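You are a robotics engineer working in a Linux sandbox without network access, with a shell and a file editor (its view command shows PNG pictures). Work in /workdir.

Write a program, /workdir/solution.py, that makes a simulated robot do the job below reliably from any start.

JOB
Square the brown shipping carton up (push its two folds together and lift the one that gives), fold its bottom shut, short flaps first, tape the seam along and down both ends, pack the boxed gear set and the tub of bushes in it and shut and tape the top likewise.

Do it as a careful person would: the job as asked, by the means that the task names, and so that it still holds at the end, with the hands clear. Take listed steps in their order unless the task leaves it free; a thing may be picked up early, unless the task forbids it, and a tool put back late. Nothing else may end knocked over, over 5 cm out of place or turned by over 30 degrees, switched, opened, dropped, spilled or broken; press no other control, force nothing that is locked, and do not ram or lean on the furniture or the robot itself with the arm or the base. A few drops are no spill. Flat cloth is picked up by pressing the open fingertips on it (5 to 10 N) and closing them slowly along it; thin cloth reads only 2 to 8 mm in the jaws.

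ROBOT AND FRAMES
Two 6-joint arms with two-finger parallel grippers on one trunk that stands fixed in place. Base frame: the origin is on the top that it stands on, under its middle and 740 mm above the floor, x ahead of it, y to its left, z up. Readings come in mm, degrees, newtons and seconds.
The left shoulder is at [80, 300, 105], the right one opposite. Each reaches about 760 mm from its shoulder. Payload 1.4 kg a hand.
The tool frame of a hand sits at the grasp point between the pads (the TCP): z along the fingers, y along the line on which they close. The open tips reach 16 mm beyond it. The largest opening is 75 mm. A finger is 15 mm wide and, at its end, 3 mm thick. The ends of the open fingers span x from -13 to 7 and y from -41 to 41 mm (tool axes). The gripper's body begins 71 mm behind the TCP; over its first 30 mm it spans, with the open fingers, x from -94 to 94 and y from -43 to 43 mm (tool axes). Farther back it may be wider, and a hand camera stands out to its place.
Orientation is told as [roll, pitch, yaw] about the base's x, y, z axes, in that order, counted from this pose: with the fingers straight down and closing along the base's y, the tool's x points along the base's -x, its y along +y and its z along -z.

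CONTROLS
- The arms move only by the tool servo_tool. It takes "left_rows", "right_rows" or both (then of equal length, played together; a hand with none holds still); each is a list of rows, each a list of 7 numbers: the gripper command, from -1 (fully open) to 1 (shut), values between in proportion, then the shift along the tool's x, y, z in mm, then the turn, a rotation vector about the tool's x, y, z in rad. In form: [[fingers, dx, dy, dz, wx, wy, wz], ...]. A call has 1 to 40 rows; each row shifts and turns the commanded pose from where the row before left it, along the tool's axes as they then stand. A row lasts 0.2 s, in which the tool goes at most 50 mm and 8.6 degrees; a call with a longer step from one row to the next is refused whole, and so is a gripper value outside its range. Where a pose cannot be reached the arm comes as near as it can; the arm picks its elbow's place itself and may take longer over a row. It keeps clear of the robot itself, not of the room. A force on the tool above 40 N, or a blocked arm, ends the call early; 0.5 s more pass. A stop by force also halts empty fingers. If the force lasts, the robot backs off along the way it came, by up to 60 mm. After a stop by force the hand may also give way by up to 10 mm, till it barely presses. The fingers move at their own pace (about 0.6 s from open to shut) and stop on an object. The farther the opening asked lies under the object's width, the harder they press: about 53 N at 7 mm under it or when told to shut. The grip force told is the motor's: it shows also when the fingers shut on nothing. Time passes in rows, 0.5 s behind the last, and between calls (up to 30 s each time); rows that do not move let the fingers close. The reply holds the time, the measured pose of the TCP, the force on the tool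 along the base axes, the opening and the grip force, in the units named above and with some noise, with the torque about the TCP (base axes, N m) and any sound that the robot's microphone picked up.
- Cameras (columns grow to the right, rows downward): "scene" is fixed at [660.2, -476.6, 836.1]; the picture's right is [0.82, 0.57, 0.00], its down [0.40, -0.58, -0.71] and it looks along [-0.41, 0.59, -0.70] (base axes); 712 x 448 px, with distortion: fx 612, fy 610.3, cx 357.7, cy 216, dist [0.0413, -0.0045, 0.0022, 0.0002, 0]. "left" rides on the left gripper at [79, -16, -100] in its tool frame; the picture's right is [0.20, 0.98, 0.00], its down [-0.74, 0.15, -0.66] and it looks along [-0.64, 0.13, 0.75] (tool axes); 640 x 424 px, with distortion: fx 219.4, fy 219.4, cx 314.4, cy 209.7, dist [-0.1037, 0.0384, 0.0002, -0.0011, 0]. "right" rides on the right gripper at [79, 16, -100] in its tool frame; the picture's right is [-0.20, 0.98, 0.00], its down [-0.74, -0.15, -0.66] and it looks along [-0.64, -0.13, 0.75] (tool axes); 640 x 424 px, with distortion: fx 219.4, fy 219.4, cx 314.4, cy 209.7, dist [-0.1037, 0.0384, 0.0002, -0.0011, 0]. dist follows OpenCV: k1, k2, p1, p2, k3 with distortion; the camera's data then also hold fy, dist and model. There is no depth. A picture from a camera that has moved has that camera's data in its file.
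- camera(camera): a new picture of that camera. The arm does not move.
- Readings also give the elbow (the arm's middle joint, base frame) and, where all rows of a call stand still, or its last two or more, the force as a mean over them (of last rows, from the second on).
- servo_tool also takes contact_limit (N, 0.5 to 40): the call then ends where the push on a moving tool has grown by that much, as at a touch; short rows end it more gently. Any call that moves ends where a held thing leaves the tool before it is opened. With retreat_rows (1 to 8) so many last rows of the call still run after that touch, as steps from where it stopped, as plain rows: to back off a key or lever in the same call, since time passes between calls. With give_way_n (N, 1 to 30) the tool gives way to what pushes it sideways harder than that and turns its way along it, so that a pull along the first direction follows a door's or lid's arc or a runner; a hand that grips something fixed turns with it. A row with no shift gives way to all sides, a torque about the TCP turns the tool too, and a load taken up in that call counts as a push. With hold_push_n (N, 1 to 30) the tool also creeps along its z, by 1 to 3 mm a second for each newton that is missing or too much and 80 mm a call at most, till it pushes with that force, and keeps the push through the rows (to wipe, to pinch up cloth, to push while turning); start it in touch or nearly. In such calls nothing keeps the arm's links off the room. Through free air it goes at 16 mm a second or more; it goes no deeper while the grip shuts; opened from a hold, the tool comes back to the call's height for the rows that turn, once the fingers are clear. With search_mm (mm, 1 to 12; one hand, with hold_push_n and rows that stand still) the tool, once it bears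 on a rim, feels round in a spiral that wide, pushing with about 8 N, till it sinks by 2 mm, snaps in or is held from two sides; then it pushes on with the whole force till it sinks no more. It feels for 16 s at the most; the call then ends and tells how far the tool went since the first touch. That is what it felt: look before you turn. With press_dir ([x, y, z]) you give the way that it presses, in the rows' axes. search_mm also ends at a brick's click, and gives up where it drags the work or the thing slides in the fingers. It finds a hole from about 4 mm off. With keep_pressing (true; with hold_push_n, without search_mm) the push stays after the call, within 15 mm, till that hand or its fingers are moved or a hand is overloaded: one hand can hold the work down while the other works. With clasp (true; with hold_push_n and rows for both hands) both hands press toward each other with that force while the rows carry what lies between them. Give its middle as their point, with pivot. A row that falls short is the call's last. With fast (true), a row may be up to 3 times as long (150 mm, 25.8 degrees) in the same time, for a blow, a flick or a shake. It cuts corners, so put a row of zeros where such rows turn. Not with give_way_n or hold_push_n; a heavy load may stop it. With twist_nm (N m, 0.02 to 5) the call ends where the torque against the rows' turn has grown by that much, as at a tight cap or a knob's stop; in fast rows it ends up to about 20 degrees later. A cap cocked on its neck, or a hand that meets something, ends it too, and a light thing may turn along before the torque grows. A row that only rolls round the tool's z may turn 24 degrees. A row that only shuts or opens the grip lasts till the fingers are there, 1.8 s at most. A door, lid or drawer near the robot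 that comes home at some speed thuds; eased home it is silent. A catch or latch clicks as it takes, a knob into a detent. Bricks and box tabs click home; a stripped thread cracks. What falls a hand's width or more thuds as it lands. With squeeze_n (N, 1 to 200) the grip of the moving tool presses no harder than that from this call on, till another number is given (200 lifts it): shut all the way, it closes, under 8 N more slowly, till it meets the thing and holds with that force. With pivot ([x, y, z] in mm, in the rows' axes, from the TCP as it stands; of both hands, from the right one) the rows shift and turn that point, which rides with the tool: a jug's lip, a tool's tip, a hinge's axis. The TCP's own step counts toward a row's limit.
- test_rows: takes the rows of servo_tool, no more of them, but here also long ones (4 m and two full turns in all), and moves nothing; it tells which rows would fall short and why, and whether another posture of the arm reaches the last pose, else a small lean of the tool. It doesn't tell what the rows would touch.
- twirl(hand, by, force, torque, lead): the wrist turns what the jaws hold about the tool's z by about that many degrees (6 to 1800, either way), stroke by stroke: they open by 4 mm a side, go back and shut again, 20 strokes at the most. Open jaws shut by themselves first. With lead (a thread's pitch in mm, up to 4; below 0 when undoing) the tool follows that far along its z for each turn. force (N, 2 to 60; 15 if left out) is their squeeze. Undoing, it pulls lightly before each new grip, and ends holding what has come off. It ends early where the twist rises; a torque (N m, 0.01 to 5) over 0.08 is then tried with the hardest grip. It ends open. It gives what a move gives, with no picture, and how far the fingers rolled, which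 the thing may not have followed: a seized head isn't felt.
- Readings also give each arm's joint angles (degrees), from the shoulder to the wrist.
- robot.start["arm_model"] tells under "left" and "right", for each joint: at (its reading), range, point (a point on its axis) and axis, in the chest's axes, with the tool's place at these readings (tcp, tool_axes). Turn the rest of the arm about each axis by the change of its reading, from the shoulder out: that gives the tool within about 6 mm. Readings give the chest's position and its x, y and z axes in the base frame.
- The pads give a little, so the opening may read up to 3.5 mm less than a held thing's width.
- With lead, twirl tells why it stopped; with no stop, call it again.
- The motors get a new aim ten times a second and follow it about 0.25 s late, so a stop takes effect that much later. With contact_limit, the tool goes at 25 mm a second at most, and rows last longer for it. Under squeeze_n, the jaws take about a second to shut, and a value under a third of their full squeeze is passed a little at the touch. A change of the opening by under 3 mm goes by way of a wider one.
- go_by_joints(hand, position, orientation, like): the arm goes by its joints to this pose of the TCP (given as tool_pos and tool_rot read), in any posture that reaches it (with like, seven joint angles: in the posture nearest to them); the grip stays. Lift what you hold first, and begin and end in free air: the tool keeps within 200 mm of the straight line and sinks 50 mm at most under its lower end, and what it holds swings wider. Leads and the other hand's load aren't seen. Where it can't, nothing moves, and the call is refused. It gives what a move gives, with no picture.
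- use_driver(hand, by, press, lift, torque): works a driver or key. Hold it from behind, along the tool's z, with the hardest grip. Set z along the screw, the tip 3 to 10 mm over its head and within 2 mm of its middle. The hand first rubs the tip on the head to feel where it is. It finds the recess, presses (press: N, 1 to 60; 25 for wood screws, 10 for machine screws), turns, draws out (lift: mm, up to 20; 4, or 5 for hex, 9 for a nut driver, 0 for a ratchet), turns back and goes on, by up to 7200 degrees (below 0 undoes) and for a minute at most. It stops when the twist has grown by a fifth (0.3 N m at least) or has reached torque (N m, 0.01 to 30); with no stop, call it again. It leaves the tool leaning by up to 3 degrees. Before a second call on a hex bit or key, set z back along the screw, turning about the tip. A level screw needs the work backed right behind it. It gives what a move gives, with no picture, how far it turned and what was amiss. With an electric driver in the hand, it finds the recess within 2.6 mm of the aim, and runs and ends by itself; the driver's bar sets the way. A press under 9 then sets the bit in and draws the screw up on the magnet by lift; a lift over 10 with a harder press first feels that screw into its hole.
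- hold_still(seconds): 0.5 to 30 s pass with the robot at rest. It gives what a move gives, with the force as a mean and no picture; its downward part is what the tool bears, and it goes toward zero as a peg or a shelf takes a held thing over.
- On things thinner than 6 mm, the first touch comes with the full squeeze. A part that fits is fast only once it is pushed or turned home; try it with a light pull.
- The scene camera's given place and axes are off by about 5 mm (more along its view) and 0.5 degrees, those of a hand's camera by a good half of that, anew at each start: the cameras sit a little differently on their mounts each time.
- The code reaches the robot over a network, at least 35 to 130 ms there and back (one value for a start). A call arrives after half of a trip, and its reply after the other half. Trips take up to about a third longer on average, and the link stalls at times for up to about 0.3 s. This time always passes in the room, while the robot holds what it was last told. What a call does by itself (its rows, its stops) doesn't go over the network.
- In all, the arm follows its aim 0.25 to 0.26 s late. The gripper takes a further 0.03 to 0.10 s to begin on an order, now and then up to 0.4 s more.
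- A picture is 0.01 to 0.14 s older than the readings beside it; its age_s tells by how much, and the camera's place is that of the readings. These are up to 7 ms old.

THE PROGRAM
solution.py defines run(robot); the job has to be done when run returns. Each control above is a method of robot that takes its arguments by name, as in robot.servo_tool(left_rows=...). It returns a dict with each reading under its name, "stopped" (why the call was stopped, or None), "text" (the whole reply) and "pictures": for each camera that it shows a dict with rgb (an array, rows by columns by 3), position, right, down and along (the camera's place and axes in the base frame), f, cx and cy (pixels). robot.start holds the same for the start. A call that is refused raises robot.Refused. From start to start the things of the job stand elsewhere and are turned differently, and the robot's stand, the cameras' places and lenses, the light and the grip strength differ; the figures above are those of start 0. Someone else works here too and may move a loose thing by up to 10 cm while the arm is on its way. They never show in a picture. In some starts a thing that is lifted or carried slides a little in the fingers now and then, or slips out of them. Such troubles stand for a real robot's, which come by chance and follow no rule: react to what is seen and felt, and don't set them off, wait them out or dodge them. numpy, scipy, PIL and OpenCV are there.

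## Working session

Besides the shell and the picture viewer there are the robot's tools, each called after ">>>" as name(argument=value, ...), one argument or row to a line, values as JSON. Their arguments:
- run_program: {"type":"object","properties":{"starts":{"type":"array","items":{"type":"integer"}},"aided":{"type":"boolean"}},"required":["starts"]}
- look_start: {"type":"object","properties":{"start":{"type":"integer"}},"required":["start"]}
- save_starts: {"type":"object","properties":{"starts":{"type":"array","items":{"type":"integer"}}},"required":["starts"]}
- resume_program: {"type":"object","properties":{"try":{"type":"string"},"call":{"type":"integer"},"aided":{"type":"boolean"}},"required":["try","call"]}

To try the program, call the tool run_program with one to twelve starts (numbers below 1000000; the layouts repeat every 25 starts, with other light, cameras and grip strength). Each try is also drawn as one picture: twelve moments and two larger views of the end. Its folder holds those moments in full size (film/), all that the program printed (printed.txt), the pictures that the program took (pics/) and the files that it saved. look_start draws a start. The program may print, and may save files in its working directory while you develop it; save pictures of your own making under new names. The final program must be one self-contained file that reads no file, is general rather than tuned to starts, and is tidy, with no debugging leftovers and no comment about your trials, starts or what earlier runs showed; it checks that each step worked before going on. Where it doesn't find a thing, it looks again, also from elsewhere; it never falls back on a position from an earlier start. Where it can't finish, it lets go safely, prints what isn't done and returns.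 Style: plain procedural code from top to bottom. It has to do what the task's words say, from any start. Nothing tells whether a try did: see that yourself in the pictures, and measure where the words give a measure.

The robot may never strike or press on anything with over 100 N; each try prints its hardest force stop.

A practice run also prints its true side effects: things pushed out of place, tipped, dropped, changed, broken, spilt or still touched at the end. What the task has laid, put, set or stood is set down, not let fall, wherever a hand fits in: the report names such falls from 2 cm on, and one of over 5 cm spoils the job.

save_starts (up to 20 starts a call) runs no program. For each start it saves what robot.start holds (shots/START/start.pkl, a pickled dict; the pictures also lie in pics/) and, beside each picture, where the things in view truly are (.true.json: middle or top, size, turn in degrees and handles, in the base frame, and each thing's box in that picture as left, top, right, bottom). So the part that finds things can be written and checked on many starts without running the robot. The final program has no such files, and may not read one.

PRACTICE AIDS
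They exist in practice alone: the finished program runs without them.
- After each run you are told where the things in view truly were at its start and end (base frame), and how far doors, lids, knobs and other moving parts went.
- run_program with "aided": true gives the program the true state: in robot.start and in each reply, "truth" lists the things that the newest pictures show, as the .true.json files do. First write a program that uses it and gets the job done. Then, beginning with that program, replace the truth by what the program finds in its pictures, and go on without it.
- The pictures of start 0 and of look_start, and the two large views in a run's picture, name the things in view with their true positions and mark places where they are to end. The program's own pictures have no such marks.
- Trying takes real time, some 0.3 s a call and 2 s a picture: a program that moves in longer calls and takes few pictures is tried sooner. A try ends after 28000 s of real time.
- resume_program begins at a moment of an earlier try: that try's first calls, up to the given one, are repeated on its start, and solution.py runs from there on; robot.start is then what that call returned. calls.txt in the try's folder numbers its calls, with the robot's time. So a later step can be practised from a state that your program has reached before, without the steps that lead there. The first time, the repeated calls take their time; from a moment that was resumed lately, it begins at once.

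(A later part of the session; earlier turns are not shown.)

View /workdir/v/a.png

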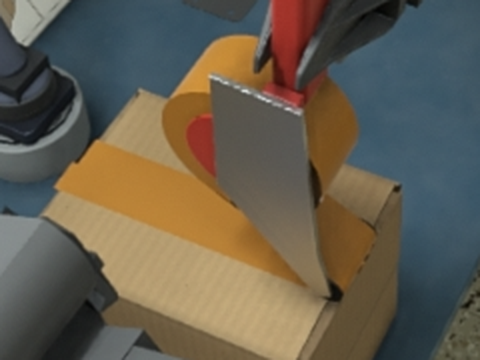

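```bash
cd /workdir && ls && wc -l src/*.py && cat src/a_base.py src/b_see.py src/c_move.py
```

```text
b.sh
e.py
lib.py
o.sh
p.py
pics
runs
shots
solution.py
src
start0
t1.py
t2.py
t3.py
t4.py
t5.py
t6.py
t7.py
t8.py
t9.py
tools.py
v
  160 src/a_base.py
   94 src/b_see.py
  209 src/c_move.py
  175 src/d_plan.py
   73 src/e_things.py
  125 src/h_work.py
   80 src/i_turn.py
   44 src/j_fold.py
  146 src/k_tape.py
  104 src/x_dev.py
 1210 total
import cv2
import numpy as np
from scipy.optimize import least_squares
from scipy.spatial.transform import Rotation

HANDS = ("left", "right")
SIDE = {"left": 1.0, "right": -1.0}
OTHER = {"left": "right", "right": "left"}
EX, EY, EZ = np.eye(3)
DOWN = np.diag([-1.0, 1.0, -1.0])

S = {}  # the robot, its last readings and all that is known of the room


class Trouble(Exception):
    """A step could not be done."""


# ---------------------------------------------------------------- frames

def unit(v):
    v = np.asarray(v, float)
    return v / np.linalg.norm(v, axis=-1, keepdims=True)


def wrap(deg):
    return (deg + 180.0) % 360.0 - 180.0


def sin(deg):
    return np.sin(np.radians(deg))


def cos(deg):
    return np.cos(np.radians(deg))


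def atan2(y, x):
    return np.degrees(np.arctan2(y, x))


def rx(deg):
    c, s = cos(deg), sin(deg)
    return np.array([[1, 0, 0], [0, c, -s], [0, s, c]])


def ry(deg):
    c, s = cos(deg), sin(deg)
    return np.array([[c, 0, s], [0, 1, 0], [-s, 0, c]])


def rz(deg):
    c, s = cos(deg), sin(deg)
    return np.array([[c, -s, 0], [s, c, 0], [0, 0, 1]])


def turn(vector):
    """Rotation matrix of a rotation vector in radians."""
    return cv2.Rodrigues(np.asarray(vector, float))[0]


def turn_vector(R):
    return Rotation.from_matrix(R).as_rotvec()


def frame(p=(0, 0, 0), R=None):
    T = np.eye(4)
    T[:3, 3] = p
    if R is not None:
        T[:3, :3] = R
    return T


def inv(T):
    return frame(-T[:3, :3].T @ T[:3, 3], T[:3, :3].T)


def at(T, points):
    """Points given in the frame T, told in its parent frame."""
    return np.asarray(points, float) @ T[:3, :3].T + T[:3, 3]


def between(A, B, t):
    R = A[:3, :3] @ turn(t * turn_vector(A[:3, :3].T @ B[:3, :3]))
    return frame(A[:3, 3] + t * (B[:3, 3] - A[:3, 3]), R)


def apart(A, B):
    """Distance (mm) and angle (degrees) between two poses."""
    c = (np.trace(A[:3, :3].T @ B[:3, :3]) - 1) / 2
    return np.linalg.norm(A[:3, 3] - B[:3, 3]), np.degrees(np.arccos(np.clip(c, -1, 1)))


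def pointing(z, x):
    """Tool axes with the fingers along z and the camera's side toward x."""
    z = unit(z)
    y = unit(np.cross(z, x))
    return np.column_stack([np.cross(y, z), y, z])


# ---------------------------------------------------------------- kinematics

UPPER, FORE, FORE_BEND, WRIST = 264.0, 252.2, 13.76, 74.0
TCP, TIP = np.array([44.0, 0.0, 166.3]), np.array([0.0, 0.0, 15.0])
Q_MIN = np.array([-148.0, -88.0, 2.0, -88.0, -88.0, -118.0])
Q_MAX = np.array([148.0, 118.0, 175.0, 88.0, 88.0, 118.0])


def foot(hand):
    return np.array([60.0, 300.0 * SIDE[hand], 105.0])


def chain(hand, q):
    """Tool pose, and a point and the axis of each joint."""
    R1 = rz(q[0])
    shoulder = foot(hand) + 20.0 * R1[:, 0]
    elbow = shoulder + UPPER * (R1 @ ry(q[1]))[:, 2]
    fore = elbow + FORE * (R1 @ ry(q[1] + q[2] - FORE_BEND))[:, 2]
    R4 = R1 @ ry(q[1] + q[2] + q[3])
    wrist = fore + WRIST * R4[:, 2]
    R = R4 @ rx(-q[4]) @ rz(q[5])
    points = np.array([foot(hand), shoulder, elbow, fore, wrist, wrist])
    axes = np.array([EZ, R1[:, 1], R1[:, 1], R1[:, 1], -R4[:, 0], R[:, 2]])
    return frame(wrist + R @ TCP, R), points, axes


def fk(hand, q):
    return chain(hand, q)[0]


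def ik(hand, T):
    """Joint angles for a tool pose, and how many degrees the tightest joint has to spare."""
    R = T[:3, :3]
    w = T[:3, 3] - R @ TCP - foot(hand)
    q1 = atan2(w[1], w[0])
    L = rz(-q1) @ R
    q5 = np.degrees(np.arcsin(np.clip(L[1, 2], -1, 1)))
    pitch = (atan2(L[0, 2], L[2, 2]) + 40.0) % 360.0 - 40.0
    M = rx(q5) @ ry(-pitch) @ L
    r = np.hypot(w[0], w[1]) - 20.0 - WRIST * sin(pitch)
    z = w[2] - WRIST * cos(pitch)
    c = (r * r + z * z - UPPER ** 2 - FORE ** 2) / (2 * UPPER * FORE)
    bend = np.degrees(np.arccos(np.clip(c, -1, 1)))
    q2 = atan2(r, z) - atan2(FORE * sin(bend), UPPER + FORE * cos(bend))
    q3 = bend + FORE_BEND
    q = np.array([q1, q2, q3, pitch - q2 - q3, q5, atan2(M[1, 0], M[0, 0])])
    spare = min((q - Q_MIN).min(), (Q_MAX - q).min(), bend - 10.0 - 100.0 * max(c - 1, 0))
    return q, spare


def joints(hand):
    a = S["now"][hand + "_joint angles"]
    s = SIDE[hand]
    return np.array([-s * a[0], a[1], a[3], a[4], s * (a[5] - 90.0), -s * a[6]])


def read_pose(hand):
    R = Rotation.from_euler("xyz", S["now"][hand + "_tool_rot"], degrees=True).as_matrix()
    return frame(S["now"][hand + "_tool_pos"], R @ DOWN)


# ---------------------------------------------------------------- shapes

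FINGER_BALLS = np.array([[0, 1.5, 12, 4], [-3, 3, 0, 7], [-2, 6, -15, 9], [-16, 5, -13, 8], [-2, 10, -32, 12],
                         [-24, 9, -30, 11], [-2, 13, -50, 14], [-26, 13, -50, 14], [-50, 13, -54, 13],
                         [-76, 13, -62, 13]])
PALM_BALLS = np.array([[-22, 22, -82, 24], [-22, -22, -82, 24], [-66, 22, -84, 26], [-66, -22, -84, 26],
                       [-44, 0, -112, 32], [-44, 0, -150, 31], [-44, 0, -180, 31], [-82, 0, -112, 20],
                       [10, -7, -115, 9], [35, -10, -115, 9], [58, -13, -112, 9], [82, -16, -108, 19]], float)


def hand_balls(hand, T, opening):
    """Balls (x, y, z, radius) that cover a hand, fingers first."""
    finger = FINGER_BALLS + [0, opening / 2, 0, 0]
    both = np.stack([finger, finger * [1, -1, 1, 1]], 1).reshape(-1, 4)
    balls = np.vstack([both, PALM_BALLS * [1, SIDE[hand], 1, 1]])
    return np.column_stack([at(T, balls[:, :3]), balls[:, 3]])


def arm_balls(hand, q, opening):
    """Balls that cover an arm, hand first."""
    T, p, a = chain(hand, q)
    back = rz(q[0]) @ ry(q[1] + q[2]) @ (-60.0 * EX)
    balls = [[*(p[4] + 62 * a[4]), 36], [*(p[3] + 25 * a[4] + 0.3 * (p[4] - p[3])), 36], [*p[3], 42]]
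    balls += [[*(p[3] + t * (p[2] + back - p[3])), 35] for t in (0.2, 0.4, 0.6, 0.8)]
    balls += [[*(p[2] + 0.2 * back), 50]]
    balls += [[*(p[2] + t * (p[1] - p[2])), 38] for t in (0.2, 0.4, 0.6, 0.8)]
    balls += [[*p[1], 45], [*(p[0] - 60 * EZ), 42], [*(p[0] + [0, 75, -70]), 48], [*(p[0] + [0, -75, -70]), 48]]
    return np.vstack([hand_balls(hand, T, opening), balls])


def block(T, low, high):
    """A box given by two corners in the frame T: its middle frame and half sizes."""
    low, high = np.asarray(low, float), np.asarray(high, float)
    return T @ frame((low + high) / 2), np.abs(high - low) / 2


def first_hit(origin, rays, blocks):
    """How far each ray goes till it meets one of the boxes, and which one."""
    best, which = np.full(len(rays), np.inf), np.full(len(rays), -1)
    for k, (T, half) in enumerate(blocks):
        o = T[:3, :3].T @ (origin - T[:3, 3])
        d = rays @ T[:3, :3] + 1e-12
        a, b = (-half - o) / d, (half - o) / d
        near, far = np.minimum(a, b).max(1), np.maximum(a, b).min(1)
        hit = (near < far) & (near > 0) & (near < best)
        best[hit], which[hit] = near[hit], k
    return best, which


def behind_balls(origin, points, balls, margin):
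    d = points - origin
    reach = np.linalg.norm(d, axis=1)
    c = balls[:, :3] - origin
    along = (d / reach[:, None]) @ c.T
    off = (c * c).sum(1) - along ** 2
    size = balls[:, 3] + np.minimum(margin, 0.03 * np.linalg.norm(c, axis=1))
    return ((off < size ** 2) & (along > 0) & (along < reach[:, None] + balls[:, 3])).any(1)


# ---------------------------------------------------------------- cameras

def camera_frame(picture):
    R = np.column_stack([picture["right"], picture["down"], picture["along"]])
    u, _, vt = np.linalg.svd(R)
    return frame(picture["position"], u @ vt)


def project(view, points, T=None):
    """Pixels of points; those outside the lens's field land far outside the picture."""
    X = at(inv(view["T"] if T is None else T), points)
    z = np.maximum(X[..., 2], 1e-3)
    x, y = X[..., 0] / z, X[..., 1] / z
    k1, k2, p1, p2, k3 = view["dist"]
    r2 = np.minimum(x * x + y * y, 4.5)
    s = 1 + r2 * (k1 + r2 * (k2 + r2 * k3))
    x, y = np.clip(x, -9, 9), np.clip(y, -9, 9)
    u = view["f"] * (x * s + 2 * p1 * x * y + p2 * (r2 + 2 * x * x)) + view["cx"]
    v = view["fy"] * (y * s + p1 * (r2 + 2 * y * y) + 2 * p2 * x * y) + view["cy"]
    return np.stack([u, v], -1)


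def in_picture(view, uv, margin=2):
    h, w = view["rgb"].shape[:2]
    return (uv[..., 0] > margin) & (uv[..., 0] < w - 1 - margin) & (uv[..., 1] > margin) & (uv[..., 1] < h - 1 - margin)


def sample(image, uv):
    """Values of an image at pixels given in an array of any shape."""
    flat = np.asarray(uv, np.float32).reshape(-1, 2)
    grid = np.resize(flat, (len(flat) // 1000 + 1, 1000, 2))
    out = cv2.remap(image, grid, None, cv2.INTER_LINEAR, borderMode=cv2.BORDER_REPLICATE)
    return out.reshape(-1, *image.shape[2:])[:len(flat)].reshape(*np.shape(uv)[:-1], *image.shape[2:])


# ---------------------------------------------------------------- where the arms truly are

STIFFNESS = np.radians([80.0, 80.0, 80.0, 10.0, 10.0, 10.0])  # N m a degree
DRAG = np.array([0.33, 0.22, 0.27, 0.85, 0.9, 0.8])  # degrees by which a moving joint without load trails
MID_POSTURE = np.array([0.0, 0.0, 100.0, 70.0, 0.0, 0.0])


def nudge(x):
    """A small change of pose from three shifts (mm) and three turns (degrees)."""
    return frame(x[:3], turn(np.radians(x[3:6])))


def joint_torques(hand, q, force, point=(0, 0, 0), torque=(0, 0, 0)):
    """Torques in the joints from a force (base axes) at a point of the tool."""
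    T, p, a = chain(hand, q)
    return ((np.cross(at(T, point) - p, force) / 1000.0 + torque) * a).sum(1)


def weight_torques(hand, q):
    T, p, a = chain(hand, q)
    middles = np.array([p[0], (p[1] + p[2]) / 2, (p[2] + p[3]) / 2, (p[3] + p[4]) / 2 + 40 * a[4], p[4],
                        at(T, [-40, 0, -95])])
    weights = np.triu(np.tile([0.0, 11.8, 9.8, 4.4, 3.4, 6.9], (6, 1)))
    lever = weights @ middles - weights.sum(1)[:, None] * p
    return (lever[:, 0] * a[:, 1] - lever[:, 1] * a[:, 0]) / 1000.0


def error_terms(hand, q, trailing=np.zeros(6)):
    """What the joints' errors grow with: nothing, load, play, the last move's way, and the angle."""
    g = weight_torques(hand, q)
    return np.array([np.ones(6), g, np.tanh(g / 0.03), np.tanh(3 * trailing),
                     sin(q - MID_POSTURE), cos(q - MID_POSTURE) - 1])


def stand(hand, errors):
    return frame(foot(hand)) @ nudge(errors[6]) @ frame(-foot(hand))


def true_fk(hand, q, terms=None, errors=None):
    errors = S["errors"][hand] if errors is None else errors
    terms = error_terms(hand, q) if terms is None else terms
    return stand(hand, errors) @ fk(hand, q + (terms * errors[:6]).sum(0))


def true_ik(hand, T):
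    errors = S["errors"][hand]
    q, spare = ik(hand, inv(stand(hand, errors)) @ T)
    q = q - (error_terms(hand, q) * errors[:6]).sum(0)
    return q, min(spare + 6.0, (q - Q_MIN).min(), (Q_MAX - q).min())


def tool(hand):
    q = joints(hand)
    return true_fk(hand, q, error_terms(hand, q, S["told"][hand] - q))


def aim(hand):
    return true_fk(hand, S["aim"][hand])


def opening(hand):
    return S["now"][hand + "_opening"]


# ---------------------------------------------------------------- moving

def take_over(hand):
    """Go on from the pose that is read, which the robot holds after a stop."""
    S["cmd"][hand] = read_pose(hand)
    S["told"][hand] = joints(hand)
    S["aim"][hand] = joints(hand)
    S["trim"][hand] = np.zeros(6)
    S["way"][hand] = np.zeros(6)
    S["push"][hand] = np.zeros(6)


def drag(hand, q):
    return DRAG + 0.145 * np.abs(weight_torques(hand, q) + lead(hand, q, S["push"][hand]) * STIFFNESS)


def lead(hand, q, push):
    """Degrees by which the command must lead q to bear the load and to give the push."""
    weight, middle = S["load"][hand]
    torques = joint_torques(hand, q, weight * EZ, middle) + joint_torques(hand, q, push[:3], S["tip"][hand], push[3:])
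    return torques / STIFFNESS - 0.03 * weight_torques(hand, q)


def send(told, **options):
    """Command lists of joint angles for one hand or both; False if the robot stopped short."""
    count = max(len(qs) for qs in told.values())
    last = {h: S["told"][h] for h in told}
    pose = {h: S["cmd"][h] for h in told}
    steps = []
    for k in range(count):
        goal = {h: np.clip(qs[min(k, len(qs) - 1)], Q_MIN + 2.5, Q_MAX - 2.5) for h, qs in told.items()}
        for parts in range(1, 60):
            qs = [{h: last[h] + (goal[h] - last[h]) * (i + 1) / parts for h in told} for i in range(parts)]
            poses = [{h: fk(h, q[h]) for h in told} for q in qs]
            far, angle = np.max([apart(a[h], b[h]) for a, b in zip([pose] + poses, poses) for h in told], axis=0)
            if far < 48 and angle < 8.3:
                break
        steps += zip(qs, poses)
        last, pose = goal, poses[-1]
    for k in range(0, len(steps), 40):
        rows = {h + "_rows": [] for h in told}
        for q, T in steps[k:k + 40]:
            for h in told:
                D = inv(S["cmd"][h]) @ T[h]
                rows[h + "_rows"].append([1 - S["jaws"][h] / 37.5, *D[:3, 3].tolist(), *turn_vector(D[:3, :3]).tolist()])
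                S["cmd"][h], S["told"][h] = T[h], q[h]
        S["now"] = S["robot"].servo_tool(**rows, **options)
        S["heard"] = S.get("heard", "") + "".join(line for line in S["now"]["text"].split("\n") if line.startswith("heard"))
        if S["now"]["stopped"] or "out of reach" in S["now"]["text"]:
            print("The robot stopped short:", S["now"]["stopped"] or [l for l in S["now"]["text"].split("\n") if "out of reach" in l])
            for h in told:
                take_over(h)
            return False
    return True


def follow(paths, pushes=None, **options):
    """Take the hands through lists of joint angles, leading them for friction, load and push."""
    told = {}
    for h, path in paths.items():
        wanted = np.asarray((pushes or {}).get(h, S["push"][h]), float)
        wanted = np.pad(wanted, [(0, 0)] * (wanted.ndim - 1) + [(0, 6 - wanted.shape[-1])])
        if wanted.ndim == 1:
            wanted = np.linspace(S["push"][h], wanted, len(path) + 1)[1:]
        told[h] = []
        for q, push in zip(path, wanted):
            S["way"][h] = np.clip(S["way"][h] + (q - S["aim"][h]) / 0.3, -1, 1)
            S["aim"][h], S["push"][h] = q, push
            told[h].append(q + drag(h, q) * S["way"][h] + S["trim"][h] + lead(h, q, push))
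    return send(told, **options)


def through(paths, pushes=None, **options):
    """Take the hands through lists of tool poses."""
    solved = {h: [true_ik(h, T) for T in path] for h, path in paths.items()}
    if min(spare for path in solved.values() for _, spare in path) < -4:
        raise Trouble("a pose is out of reach")
    return follow({h: [q for q, _ in path] for h, path in solved.items()}, pushes, **options)


def straight(goals, step=25.0, pushes=None, least=1, **options):
    """Move the tools in straight lines, by so many mm a row."""
    start = {h: aim(h) for h in goals}
    far, angle = np.max([apart(start[h], T) for h, T in goals.items()], axis=0)
    n = int(max(least, np.ceil(far / step), np.ceil(angle / min(7.0, step / 2))))
    return through({h: [between(start[h], T, (i + 1) / n) for i in range(n)] for h, T in goals.items()},
                   pushes, **options)


def settle(*hands, within=1.5, tries=3):
    """Trim the commands till free hands rest where they are aimed."""
    for _ in range(tries):
        off = [h for h in hands if apart(fk(h, joints(h)) @ frame(S["tip"][h]), fk(h, S["aim"][h]) @ frame(S["tip"][h]))[0] > within]
        if not off:
            return
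        for h in off:
            miss = S["aim"][h] - joints(h)
            way = np.where(np.abs(miss) > 0.12, np.sign(miss), S["way"][h])
            S["trim"][h] += np.clip(miss, -3, 3) * np.where(way * S["way"][h] > 0.9, 0.9, 0.3)
            S["way"][h] = way
        follow({h: [S["aim"][h]] for h in off})


def jaws(widths, **options):
    """Open or shut the fingers to these widths."""
    S["jaws"].update(widths)
    return send({h: [S["told"][h]] * 2 for h in widths}, **options)


def wait(seconds):
    S["now"] = S["robot"].hold_still(seconds=seconds)


def felt_torques(hand):
    """Torques in the joints from what the hand pushes on, beyond its load and the friction."""
    q = joints(hand)
    return (S["told"][hand] - q - lead(hand, q, np.zeros(6)) - drag(hand, q) * S["way"][hand]) * STIFFNESS


def felt_push(hand):
    """The force with which the hand's working point pushes."""
    q = joints(hand)
    J = np.column_stack([joint_torques(hand, q, e, S["tip"][hand]) for e in np.eye(3)])
    doubt = drag(hand, q) * STIFFNESS
    A = J / doubt[:, None]
    return np.linalg.solve(A.T @ A + 0.01 * np.eye(3), A.T @ (felt_torques(hand) / doubt))


def begin(robot):
    S.update(robot=robot, now=robot.start)
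    for name in ("cmd", "told", "aim", "trim", "way", "push", "jaws", "load", "tip", "errors", "held", "things"):
        S[name] = {}
    for h in HANDS:
        take_over(h)
        S["jaws"][h], S["load"][h], S["tip"][h] = 75.0, (0.0, np.zeros(3)), np.zeros(3)
        S["errors"][h], S["held"][h] = np.zeros((8, 6)), np.zeros((0, 4))


def anchor(hand):
    """Make the robot's commanded pose a known one."""
    T = S["cmd"][hand]
    angles = Rotation.from_matrix(T[:3, :3] @ DOWN).as_euler("xyz", degrees=True)
    S["now"] = S["robot"].go_by_joints(hand=hand, position=T[:3, 3].tolist(), orientation=angles.tolist())
```

```bash
cd /workdir && cat src/d_plan.py src/e_things.py src/h_work.py
```

```text
# ---------------------------------------------------------------- keeping clear

POLE = [block(np.eye(4), [-26, -26, 0], [26, 26, 900]), block(np.eye(4), [-45, -45, 0], [45, 45, 105]),
        block(np.eye(4), [-70, -70, 600], [70, 70, 1200])]
HAND_BALLS = 2 * len(FINGER_BALLS) + len(PALM_BALLS)
FOREARM, UPPER_ARM, FIXED = -13, -9, -5  # where these parts begin among an arm's balls
RANDOM = np.random.default_rng(0)


def ball_gap(a, b):
    return (np.linalg.norm(a[:, None, :3] - b[None, :, :3], axis=2) - a[:, None, 3] - b[None, :, 3]).min()


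def block_gaps(balls, blocks):
    """For each ball, its distance from the nearest of the boxes."""
    T, half = np.array([b[0] for b in blocks]), np.array([b[1] for b in blocks])
    d = np.abs((balls[None, :, :3] - T[:, None, :3, 3]) @ T[:, :3, :3]) - half[:, None]
    return (np.linalg.norm(np.maximum(d, 0), axis=2) + np.minimum(d.max(2), 0)).min(0) - balls[:, 3]


def body(hand, q, width=None):
    """Balls where an arm truly is, and those of what it holds."""
    errors = S["errors"][hand]
    q, base = q + errors[0], stand(hand, errors)
    balls = arm_balls(hand, q, max(S["jaws"][hand], opening(hand)) if width is None else width)
    balls[:, :3] = at(base, balls[:, :3])
    held = S["held"][hand].copy()
    if len(held):
        held[:, :3] = at(base @ fk(hand, q), held[:, :3])
    return balls, held


def own_gap(balls):
    """How far a hand keeps from its own arm."""
    return min(ball_gap(balls[:HAND_BALLS + 2], balls[UPPER_ARM:]), ball_gap(balls[HAND_BALLS - 2:HAND_BALLS], balls[FOREARM:UPPER_ARM]))


def room(hand, ignore=(), other=None, width=None):
    """A function that tells how many mm an arm at given joint angles keeps from everything."""
    blocks = POLE + [b for name, thing in S["things"].items() if name not in ignore for b in thing]
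    mate = np.vstack(body(OTHER[hand], S["aim"][OTHER[hand]] if other is None else other))
    skip = 8 if "table" in ignore else 0

    def gap(q):
        balls, held = body(hand, q, width)
        moving = np.vstack([balls[:FIXED], held])
        low = balls[skip:FIXED] if skip else moving
        return min(block_gaps(moving, blocks).min(), (low[:, 2] - low[:, 3]).min(), own_gap(balls),
                   ball_gap(held, balls[FOREARM:]) if len(held) else 1e3,
                   1e3 if "arm" in ignore else ball_gap(moving, mate))

    return gap


def route(hand, start, goal, gap, margin):
    """Joint angles to pass on a free way from start to goal."""
    ends = [(q, gap(q)) for q in (start, goal)]

    def free(a, b):
        t, span = 0.0, np.abs(b - a) @ [8.0, 8.0, 8.0, 5.0, 4.0, 3.0] + 1e-6
        while t < 1:
            q = a + t * (b - a)
            need = min([margin] + [g - 3 + 0.5 * np.abs(q - end).max() for end, g in ends])
            spare = gap(q) - need
            if spare < 0 or np.abs(ik(hand, fk(hand, q))[0] - q).max() > 1:
                return False
            t += max(spare, 15.0) / span
        return True

    if free(start, goal):
        return [start, goal]
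    low = np.array([min(start[0], goal[0]) - 35, -55, 50, -60, -65, -112])
    high = np.array([max(start[0], goal[0]) + 35, 45, 155, 84, 65, 112])
    trees = [[(start, -1)], [(goal, -1)]]
    for k in range(1500):
        tree, facing = trees[k % 2], trees[1 - k % 2]
        target = np.clip(RANDOM.uniform(low, high), Q_MIN + 4, Q_MAX - 4)
        i = int(np.argmin([np.linalg.norm(q - target) for q, _ in tree]))
        new = tree[i][0] + (target - tree[i][0]) * min(1.0, RANDOM.uniform(10, 50) / np.linalg.norm(target - tree[i][0]))
        if not free(new, tree[i][0]):
            continue
        tree.append((new, i))
        j = int(np.argmin([np.linalg.norm(q - new) for q, _ in facing]))
        if free(new, facing[j][0]):
            halves = []
            for nodes, n in ((tree, len(tree) - 1), (facing, j)):
                halves.append([])
                while n >= 0:
                    halves[-1].append(nodes[n][0])
                    n = nodes[n][1]
            way = halves[k % 2][::-1] + halves[1 - k % 2]
            for _ in range(25):
                a, b = np.sort(RANDOM.uniform(0, len(way) - 1, 2))
                qa, qb = (way[int(t)] + t % 1 * (way[int(t) + 1] - way[int(t)]) for t in (a, b))
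                if int(a) < int(b) and free(qa, qb):
                    way = way[:int(a) + 1] + [qa, qb] + way[int(b) + 1:]
            return way
    raise Trouble("the %s arm finds no free way" % hand)


def travel(hand, goal, ignore=(), margin=22.0, pace=1.0):
    """Take a hand through free air to a pose or to joint angles."""
    if np.ndim(goal) == 2:
        goal, spare = true_ik(hand, goal)
        if spare < -3:
            raise Trouble("a pose is out of the %s arm's reach" % hand)
    if np.abs(joints(hand) - S["aim"][hand]).max() > 3.5:
        say('ANCHOR', hand, joints(hand) - S["aim"][hand])  #D
        anchor(hand)
    way = route(hand, S["aim"][hand], goal, room(hand, ignore), margin)
    fine = np.vstack([np.linspace(a, b, int(np.abs(b - a).max() / 3) + 2) for a, b in zip(way, way[1:])])
    poses = [fk(hand, q) for q in fine]
    costs = np.array([apart(a, b) for a, b in zip(poses, poses[1:])]) / [36.0, 7.0]
    rows = np.r_[0, np.cumsum(np.maximum(costs.max(1), np.abs(np.diff(fine, axis=0)).max(1) / 7.0) + 1e-9)] / pace
    steps = np.r_[0.45, np.ones(int(rows[-1])), 0.45, 0.15]
    marks = np.cumsum(steps) / steps.sum() * rows[-1]
    S["trim"][hand], S["push"][hand] = np.zeros(6), np.zeros(6)
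    if not follow({hand: np.column_stack([np.interp(marks, rows, column) for column in fine.T])}):
        raise Trouble("the %s arm was stopped on its way" % hand)



def lean(azimuth, tilt, roll):
    """Tool axes: the fingers tilt from straight down toward an azimuth; without roll the camera is on top."""
    return rz(azimuth) @ ry(-tilt) @ rz(180 + roll) @ DOWN


def tip_at(point, R):
    return frame(point, R) @ frame(-TIP)


def ease(hand, T, shapes, width=0.0, mate=None):
    """How well a pose at work suits an arm: the least of its clearances, in mm."""
    q, spare = true_ik(hand, T)
    balls, _ = body(hand, q, width)
    others = POLE + [b for name, thing in S["things"].items() if name != "carton" for b in thing]
    gaps = [2.0 * spare - 8, block_gaps(balls[:FIXED], others).min(), (balls[8:FIXED, 2] - balls[8:FIXED, 3]).min() + 8,
            own_gap(balls) - 4]
    if shapes:
        gaps.append(block_gaps(balls[10:FIXED], shapes).min() + 8)
    if mate is not None:
        gaps.append(ball_gap(balls[:FIXED], mate) + 4)
    return np.array(gaps)


def touching(point, R, way):
    """The pose in which the fingertips, moving that way, just meet a face at the point."""
    corners = np.array([[x, y, 16.0] for x in (-12, 7) for y in (-3, 3)]) - TIP
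    corners = corners @ R.T
    share = np.exp((corners @ way - (corners @ way).max()) / 1.5)
    return tip_at(point - share @ corners / share.sum(), R)


def easiest(hand, choices, path, shapes, width=0.0, mates=None, enough=20.0):
    """The first choice whose path(choice) suits the arm well among the shapes at each pose, or else the best."""
    best = (-np.inf, None)
    for choice in choices:
        poses = path(choice)
        score = min(2.0 * ik(hand, T)[1] for T in poses)
        for T, near, mate in zip(poses, shapes, mates or [None] * len(poses)):
            if score > best[0]:
                score = min(score, ease(hand, T, near, width, mate).min())
        if score > best[0]:
            best = (score, choice)
        if score > enough:
            break
    say('easiest', hand, round(best[0]), np.array(best[1]))  #D
    return best[1]


def leans(azimuths, tilts, rolls):
    """All blends of these angles, those that stand early in the lists first."""
    ranked = sorted(np.ndindex(len(azimuths), len(tilts), len(rolls)), key=sum)
    return [(azimuths[i], tilts[j], rolls[k]) for i, j, k in ranked]


# ---------------------------------------------------------------- the things of the job

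LONG, WIDE, HIGH, CARD, FLAP = 210.0, 150.0, 96.0, 4.0, 75.0
FLAT = 2.0  # the angle between the walls of the flat carton
ON_SIDE = rx(90)
ROLLER, ROLLER_RADIUS = np.array([141.0, -49.0, 29.0]), 12.0
GUN_GRIP = frame([-58, -17, 20], pointing(-EZ, EX))
GUN_BALLS = np.array([[141, -49, 16, 14], [141, -49, 42, 14], [115, -25, 14, 16], [115, -25, 44, 16], [90, -15, 29, 30],
                      [58, 8, 29, 37], [33, 33, 29, 37], [8, 8, 29, 37], [33, -17, 29, 37], [-25, -17, 15, 25],
                      [-110, -17, 29, 20], [-140, -17, 29, 20]], float)


def carton(T, angle, flaps=None):
    """A carton's state. Its frame is at its middle, x along the seam and z toward flaps 0 to 3."""
    return {"T": T, "angle": float(angle), "flaps": np.zeros(8) if flaps is None else np.array(flaps, float)}


def wall_frames(box):
    """The middles of the walls' inner faces (short, short, long, long), each with y pointing inward."""
    T, a = box["T"], box["angle"]
    across = WIDE / 2 * np.array([cos(a), sin(a), 0])
    return [T @ frame(-LONG / 2 * EX, rz(a - 180)), T @ frame(LONG / 2 * EX, rz(a)),
            T @ frame(-across), T @ frame(across, rz(180))]


def flap_frame(box, k, angle=None):
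    """A flap's frame on its crease: z toward its free edge, y toward its inner side."""
    upright = frame(R=np.eye(3) if k < 4 else ry(180))
    crease = HIGH / 2 - (CARD if k % 4 < 2 else 0)
    return wall_frames(box)[k % 4] @ upright @ frame(crease * EZ, rx(-(box["flaps"][k] if angle is None else angle)))


def carton_blocks(box):
    """Four walls and eight flaps."""
    halves = [WIDE / 2, WIDE / 2, LONG / 2, LONG / 2]
    tops = [HIGH / 2 - CARD] * 2 + [HIGH / 2] * 2
    walls = [block(W, [-w, -CARD, -h], [w, 0, h]) for W, w, h in zip(wall_frames(box), halves, tops)]
    return walls + [block(flap_frame(box, k), [3 - halves[k % 4], -CARD, 0], [halves[k % 4] - 3, 0, FLAP])
                    for k in range(8)]


def lying(fold, angle):
    """The carton on its side; fold is a frame on the table at the fold that stays down."""
    return carton(fold @ frame([(LONG + WIDE * cos(angle)) / 2, 0, CARD + WIDE / 2 * sin(angle)], ON_SIDE), angle)


def moved(box, T):
    return carton(T, box["angle"], box["flaps"])


def spun(box):
    """The same carton, told in a frame that is turned half round its z."""
    return carton(box["T"] @ frame(R=rz(180)), box["angle"], box["flaps"][[1, 0, 3, 2, 5, 4, 7, 6]])


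def upended(box):
    """The same carton, told in a frame that is turned half round its x."""
    return carton(box["T"] @ frame(R=rx(180)), 180 - box["angle"], box["flaps"][[4, 5, 7, 6, 0, 1, 3, 2]])


def yaw_of(T):
    return atan2(T[1, 0], T[0, 0])


def spot(x, y, yaw, z=0.0):
    return frame([x, y, z], rz(yaw))


def note_carton(box):
    S["box"], S["things"]["carton"] = box, carton_blocks(box)
    return box


# ---------------------------------------------------------------- squaring the carton

HOME = np.array([0.0, -5.0, 95.0, 65.0, 0.0, 0.0])


def tip(hand):
    return at(tool(hand), S["tip"][hand])


def shifted(T, by):
    return frame(by) @ T


def use_fingertips(widths):
    for h in widths:
        S["tip"][h] = TIP
    if any(abs(S["jaws"][h] - w) > 0.5 for h, w in widths.items()):
        jaws(widths, squeeze_n=200)


def low_fold(box):
    """The frame on the table at the fold that stays down."""
    corner = at(box["T"], [-(LONG + WIDE * cos(box["angle"])) / 2, -WIDE / 2 * sin(box["angle"]), 0])
    return spot(corner[0], corner[1], yaw_of(box["T"]))


def square_up():
    """Push the folds together and lift the one that gives, till the walls stand."""
    fold = low_fold(S["box"])
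    along, yaw = fold[:3, 0], yaw_of(fold)
    lifter = "left" if along[1] > 0 else "right"
    stop, s = OTHER[lifter], SIDE[lifter]
    use_fingertips({lifter: 0, stop: 0})

    def lifting(point, tilt, skew=0.0):
        return tip_at(point, lean(yaw + 180 - s * skew, tilt, -90 * s))

    def stopping(point, tilt):
        return tip_at(point, lean(yaw, tilt, 90 * s))

    rest = at(fold, [-9, 0, -2])
    travel(lifter, lifting(at(fold, [385, 0, 35]), 15, 8))
    travel(stop, stopping(at(fold, [-20, 0, 35]), 30))
    straight({lifter: lifting(at(fold, [380, 0, 3]), 15, 8), stop: stopping(at(fold, [-12, 0, 3]), 30)}, 6)
    straight({stop: stopping(rest, 30)}, 3, {stop: 2 * along - 8 * EZ}, least=3)
    straight({lifter: lifting(at(fold, [346, 0, 2]), 15, 8)}, 4)
    straight({lifter: aim(lifter), stop: aim(stop)}, 4, {lifter: -4 * along, stop: 6 * along - 11 * EZ}, least=2)
    corner = tip(stop) * [1, 1, 0] + 2 * EZ
    span = np.linalg.norm((tip(lifter) - corner)[:2])
    along = unit((tip(lifter) - corner) * [1, 1, 0])

    def slope(rise):
        return along * cos(rise) + EZ * sin(rise)

    def squeezing(rise, bevel, tilt):
        return {lifter: lifting(corner + (span - 3) * slope(rise), bevel - rise), stop: stopping(rest, tilt)}

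    straight(squeezing(8, 15, 30), 8)
    straight(squeezing(14, 3, 42), 8, {lifter: -6 * slope(14)})
    # The walls part when the fingertips bear right on the creases, so they are rolled over the folds.
    parted = False
    for force, bevel, tilt in ((19, 3, 52), (20, 3, 42), (21, 3, 32), (24, 3, 52), (25, 3, 42), (25, 9, 30),
                               (28, 18, 50), (29, 12, 38), (30, 6, 24), (30, 0, 42), (30, 16, 52), (30, 8, 24)):
        straight(squeezing(14, bevel, tilt), 4, {lifter: -force * slope(14), stop: 0.65 * force * along - 14 * EZ}, least=4)
        parted = span - np.linalg.norm(tip(lifter) - tip(stop)) > 13
        say('squeeze', force, bevel, tilt, round(span - np.linalg.norm(tip(lifter) - tip(stop)), 1))  #D
        if parted:
            break
    straight({h: aim(h) for h in HANDS}, 4, {lifter: -9 * slope(14), stop: 6 * along - 9 * EZ}, least=3)
    fold = spot(*(corner + 4 * along)[:2], atan2(along[1], along[0]))
    if not parted:
        straight(squeezing(0, 15, 30), 8)
        straight({lifter: shifted(aim(lifter), 30 * along + 5 * EZ), stop: shifted(aim(stop), 20 * EZ - 12 * along)},
                 8, {h: np.zeros(3) for h in HANDS})
        note_carton(lying(fold, FLAT))
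        return
    folds = [at(fold, [LONG + WIDE * cos(a), 0, CARD + WIDE * sin(a)]) for a in np.arange(40, 107, 3.0)]
    path = [lifting(p + 9 * along - 12 * EZ, -5) for p in folds]
    straight({lifter: path[0], stop: stopping(rest, 50)}, 5, {lifter: -6 * slope(16)}, least=4)
    through({lifter: path}, {lifter: [-5 * unit(p - corner) for p in folds]})
    wait(10)
    show(lifter); tell()  #D
    through({lifter: path[:2:-2]}, {lifter: np.zeros(3)})
    straight({lifter: shifted(aim(lifter), 30 * along + 15 * EZ)}, 15)
    tell()  #D
    note_carton(lying(fold, 61))
    overbend(fold, lifter)


def overbend(fold, hand):
    """Lean the walls well past upright and hold them there, since the creases spring back."""
    along, stop = fold[:3, 0], OTHER[hand]
    use_fingertips({hand: 36})

    def straddling(angle, off=0.0):
        top = 2 * CARD + WIDE * sin(angle)
        wall = (CARD + (top - 19 - CARD) * cos(angle)) / sin(angle)
        point = at(fold, [LONG + wall - 15.3 + 0.7 * off, 0, top - 9.5 + 0.7 * off])
        return tip_at(point, lean(yaw_of(fold) + 180, 32, -90 * SIDE[hand]))

    def push(angle, spring):
        steep = np.interp(angle, [60, 100, 135], [38, 70, 88])
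        return max(4.0, spring / sin(angle - steep)) * -(along * cos(steep) + EZ * sin(steep))

    def rising(angles):
        through({hand: [straddling(a) for a in angles]}, {hand: [push(a, (a - 55) / 16) for a in angles]})

    straight({hand: straddling(61, 30)}, 15)
    straight({hand: straddling(61)}, 6)
    rising(np.linspace(61, 103, 14))
    show(hand); tell()  #D
    straight({stop: shifted(aim(stop), 12 * EZ - 15 * along)}, 8, {stop: np.zeros(3)})
    note_carton(lying(fold, 103))
    travel(stop, HOME, margin=12)
    tell()  #D
    rising(np.linspace(103, 138, 12)[1:])
    wait(16)
    show(hand); tell()  #D
    back = np.linspace(138, 82, 15)[1:]
    through({hand: [straddling(a) for a in back]}, {hand: [push(max(a, 110), (a - 82) / 12) for a in back]})
    show(hand); tell()  #D
    straight({hand: straddling(82, 30)}, 6, {hand: np.zeros(3)})
    note_carton(lying(fold, 80))
```

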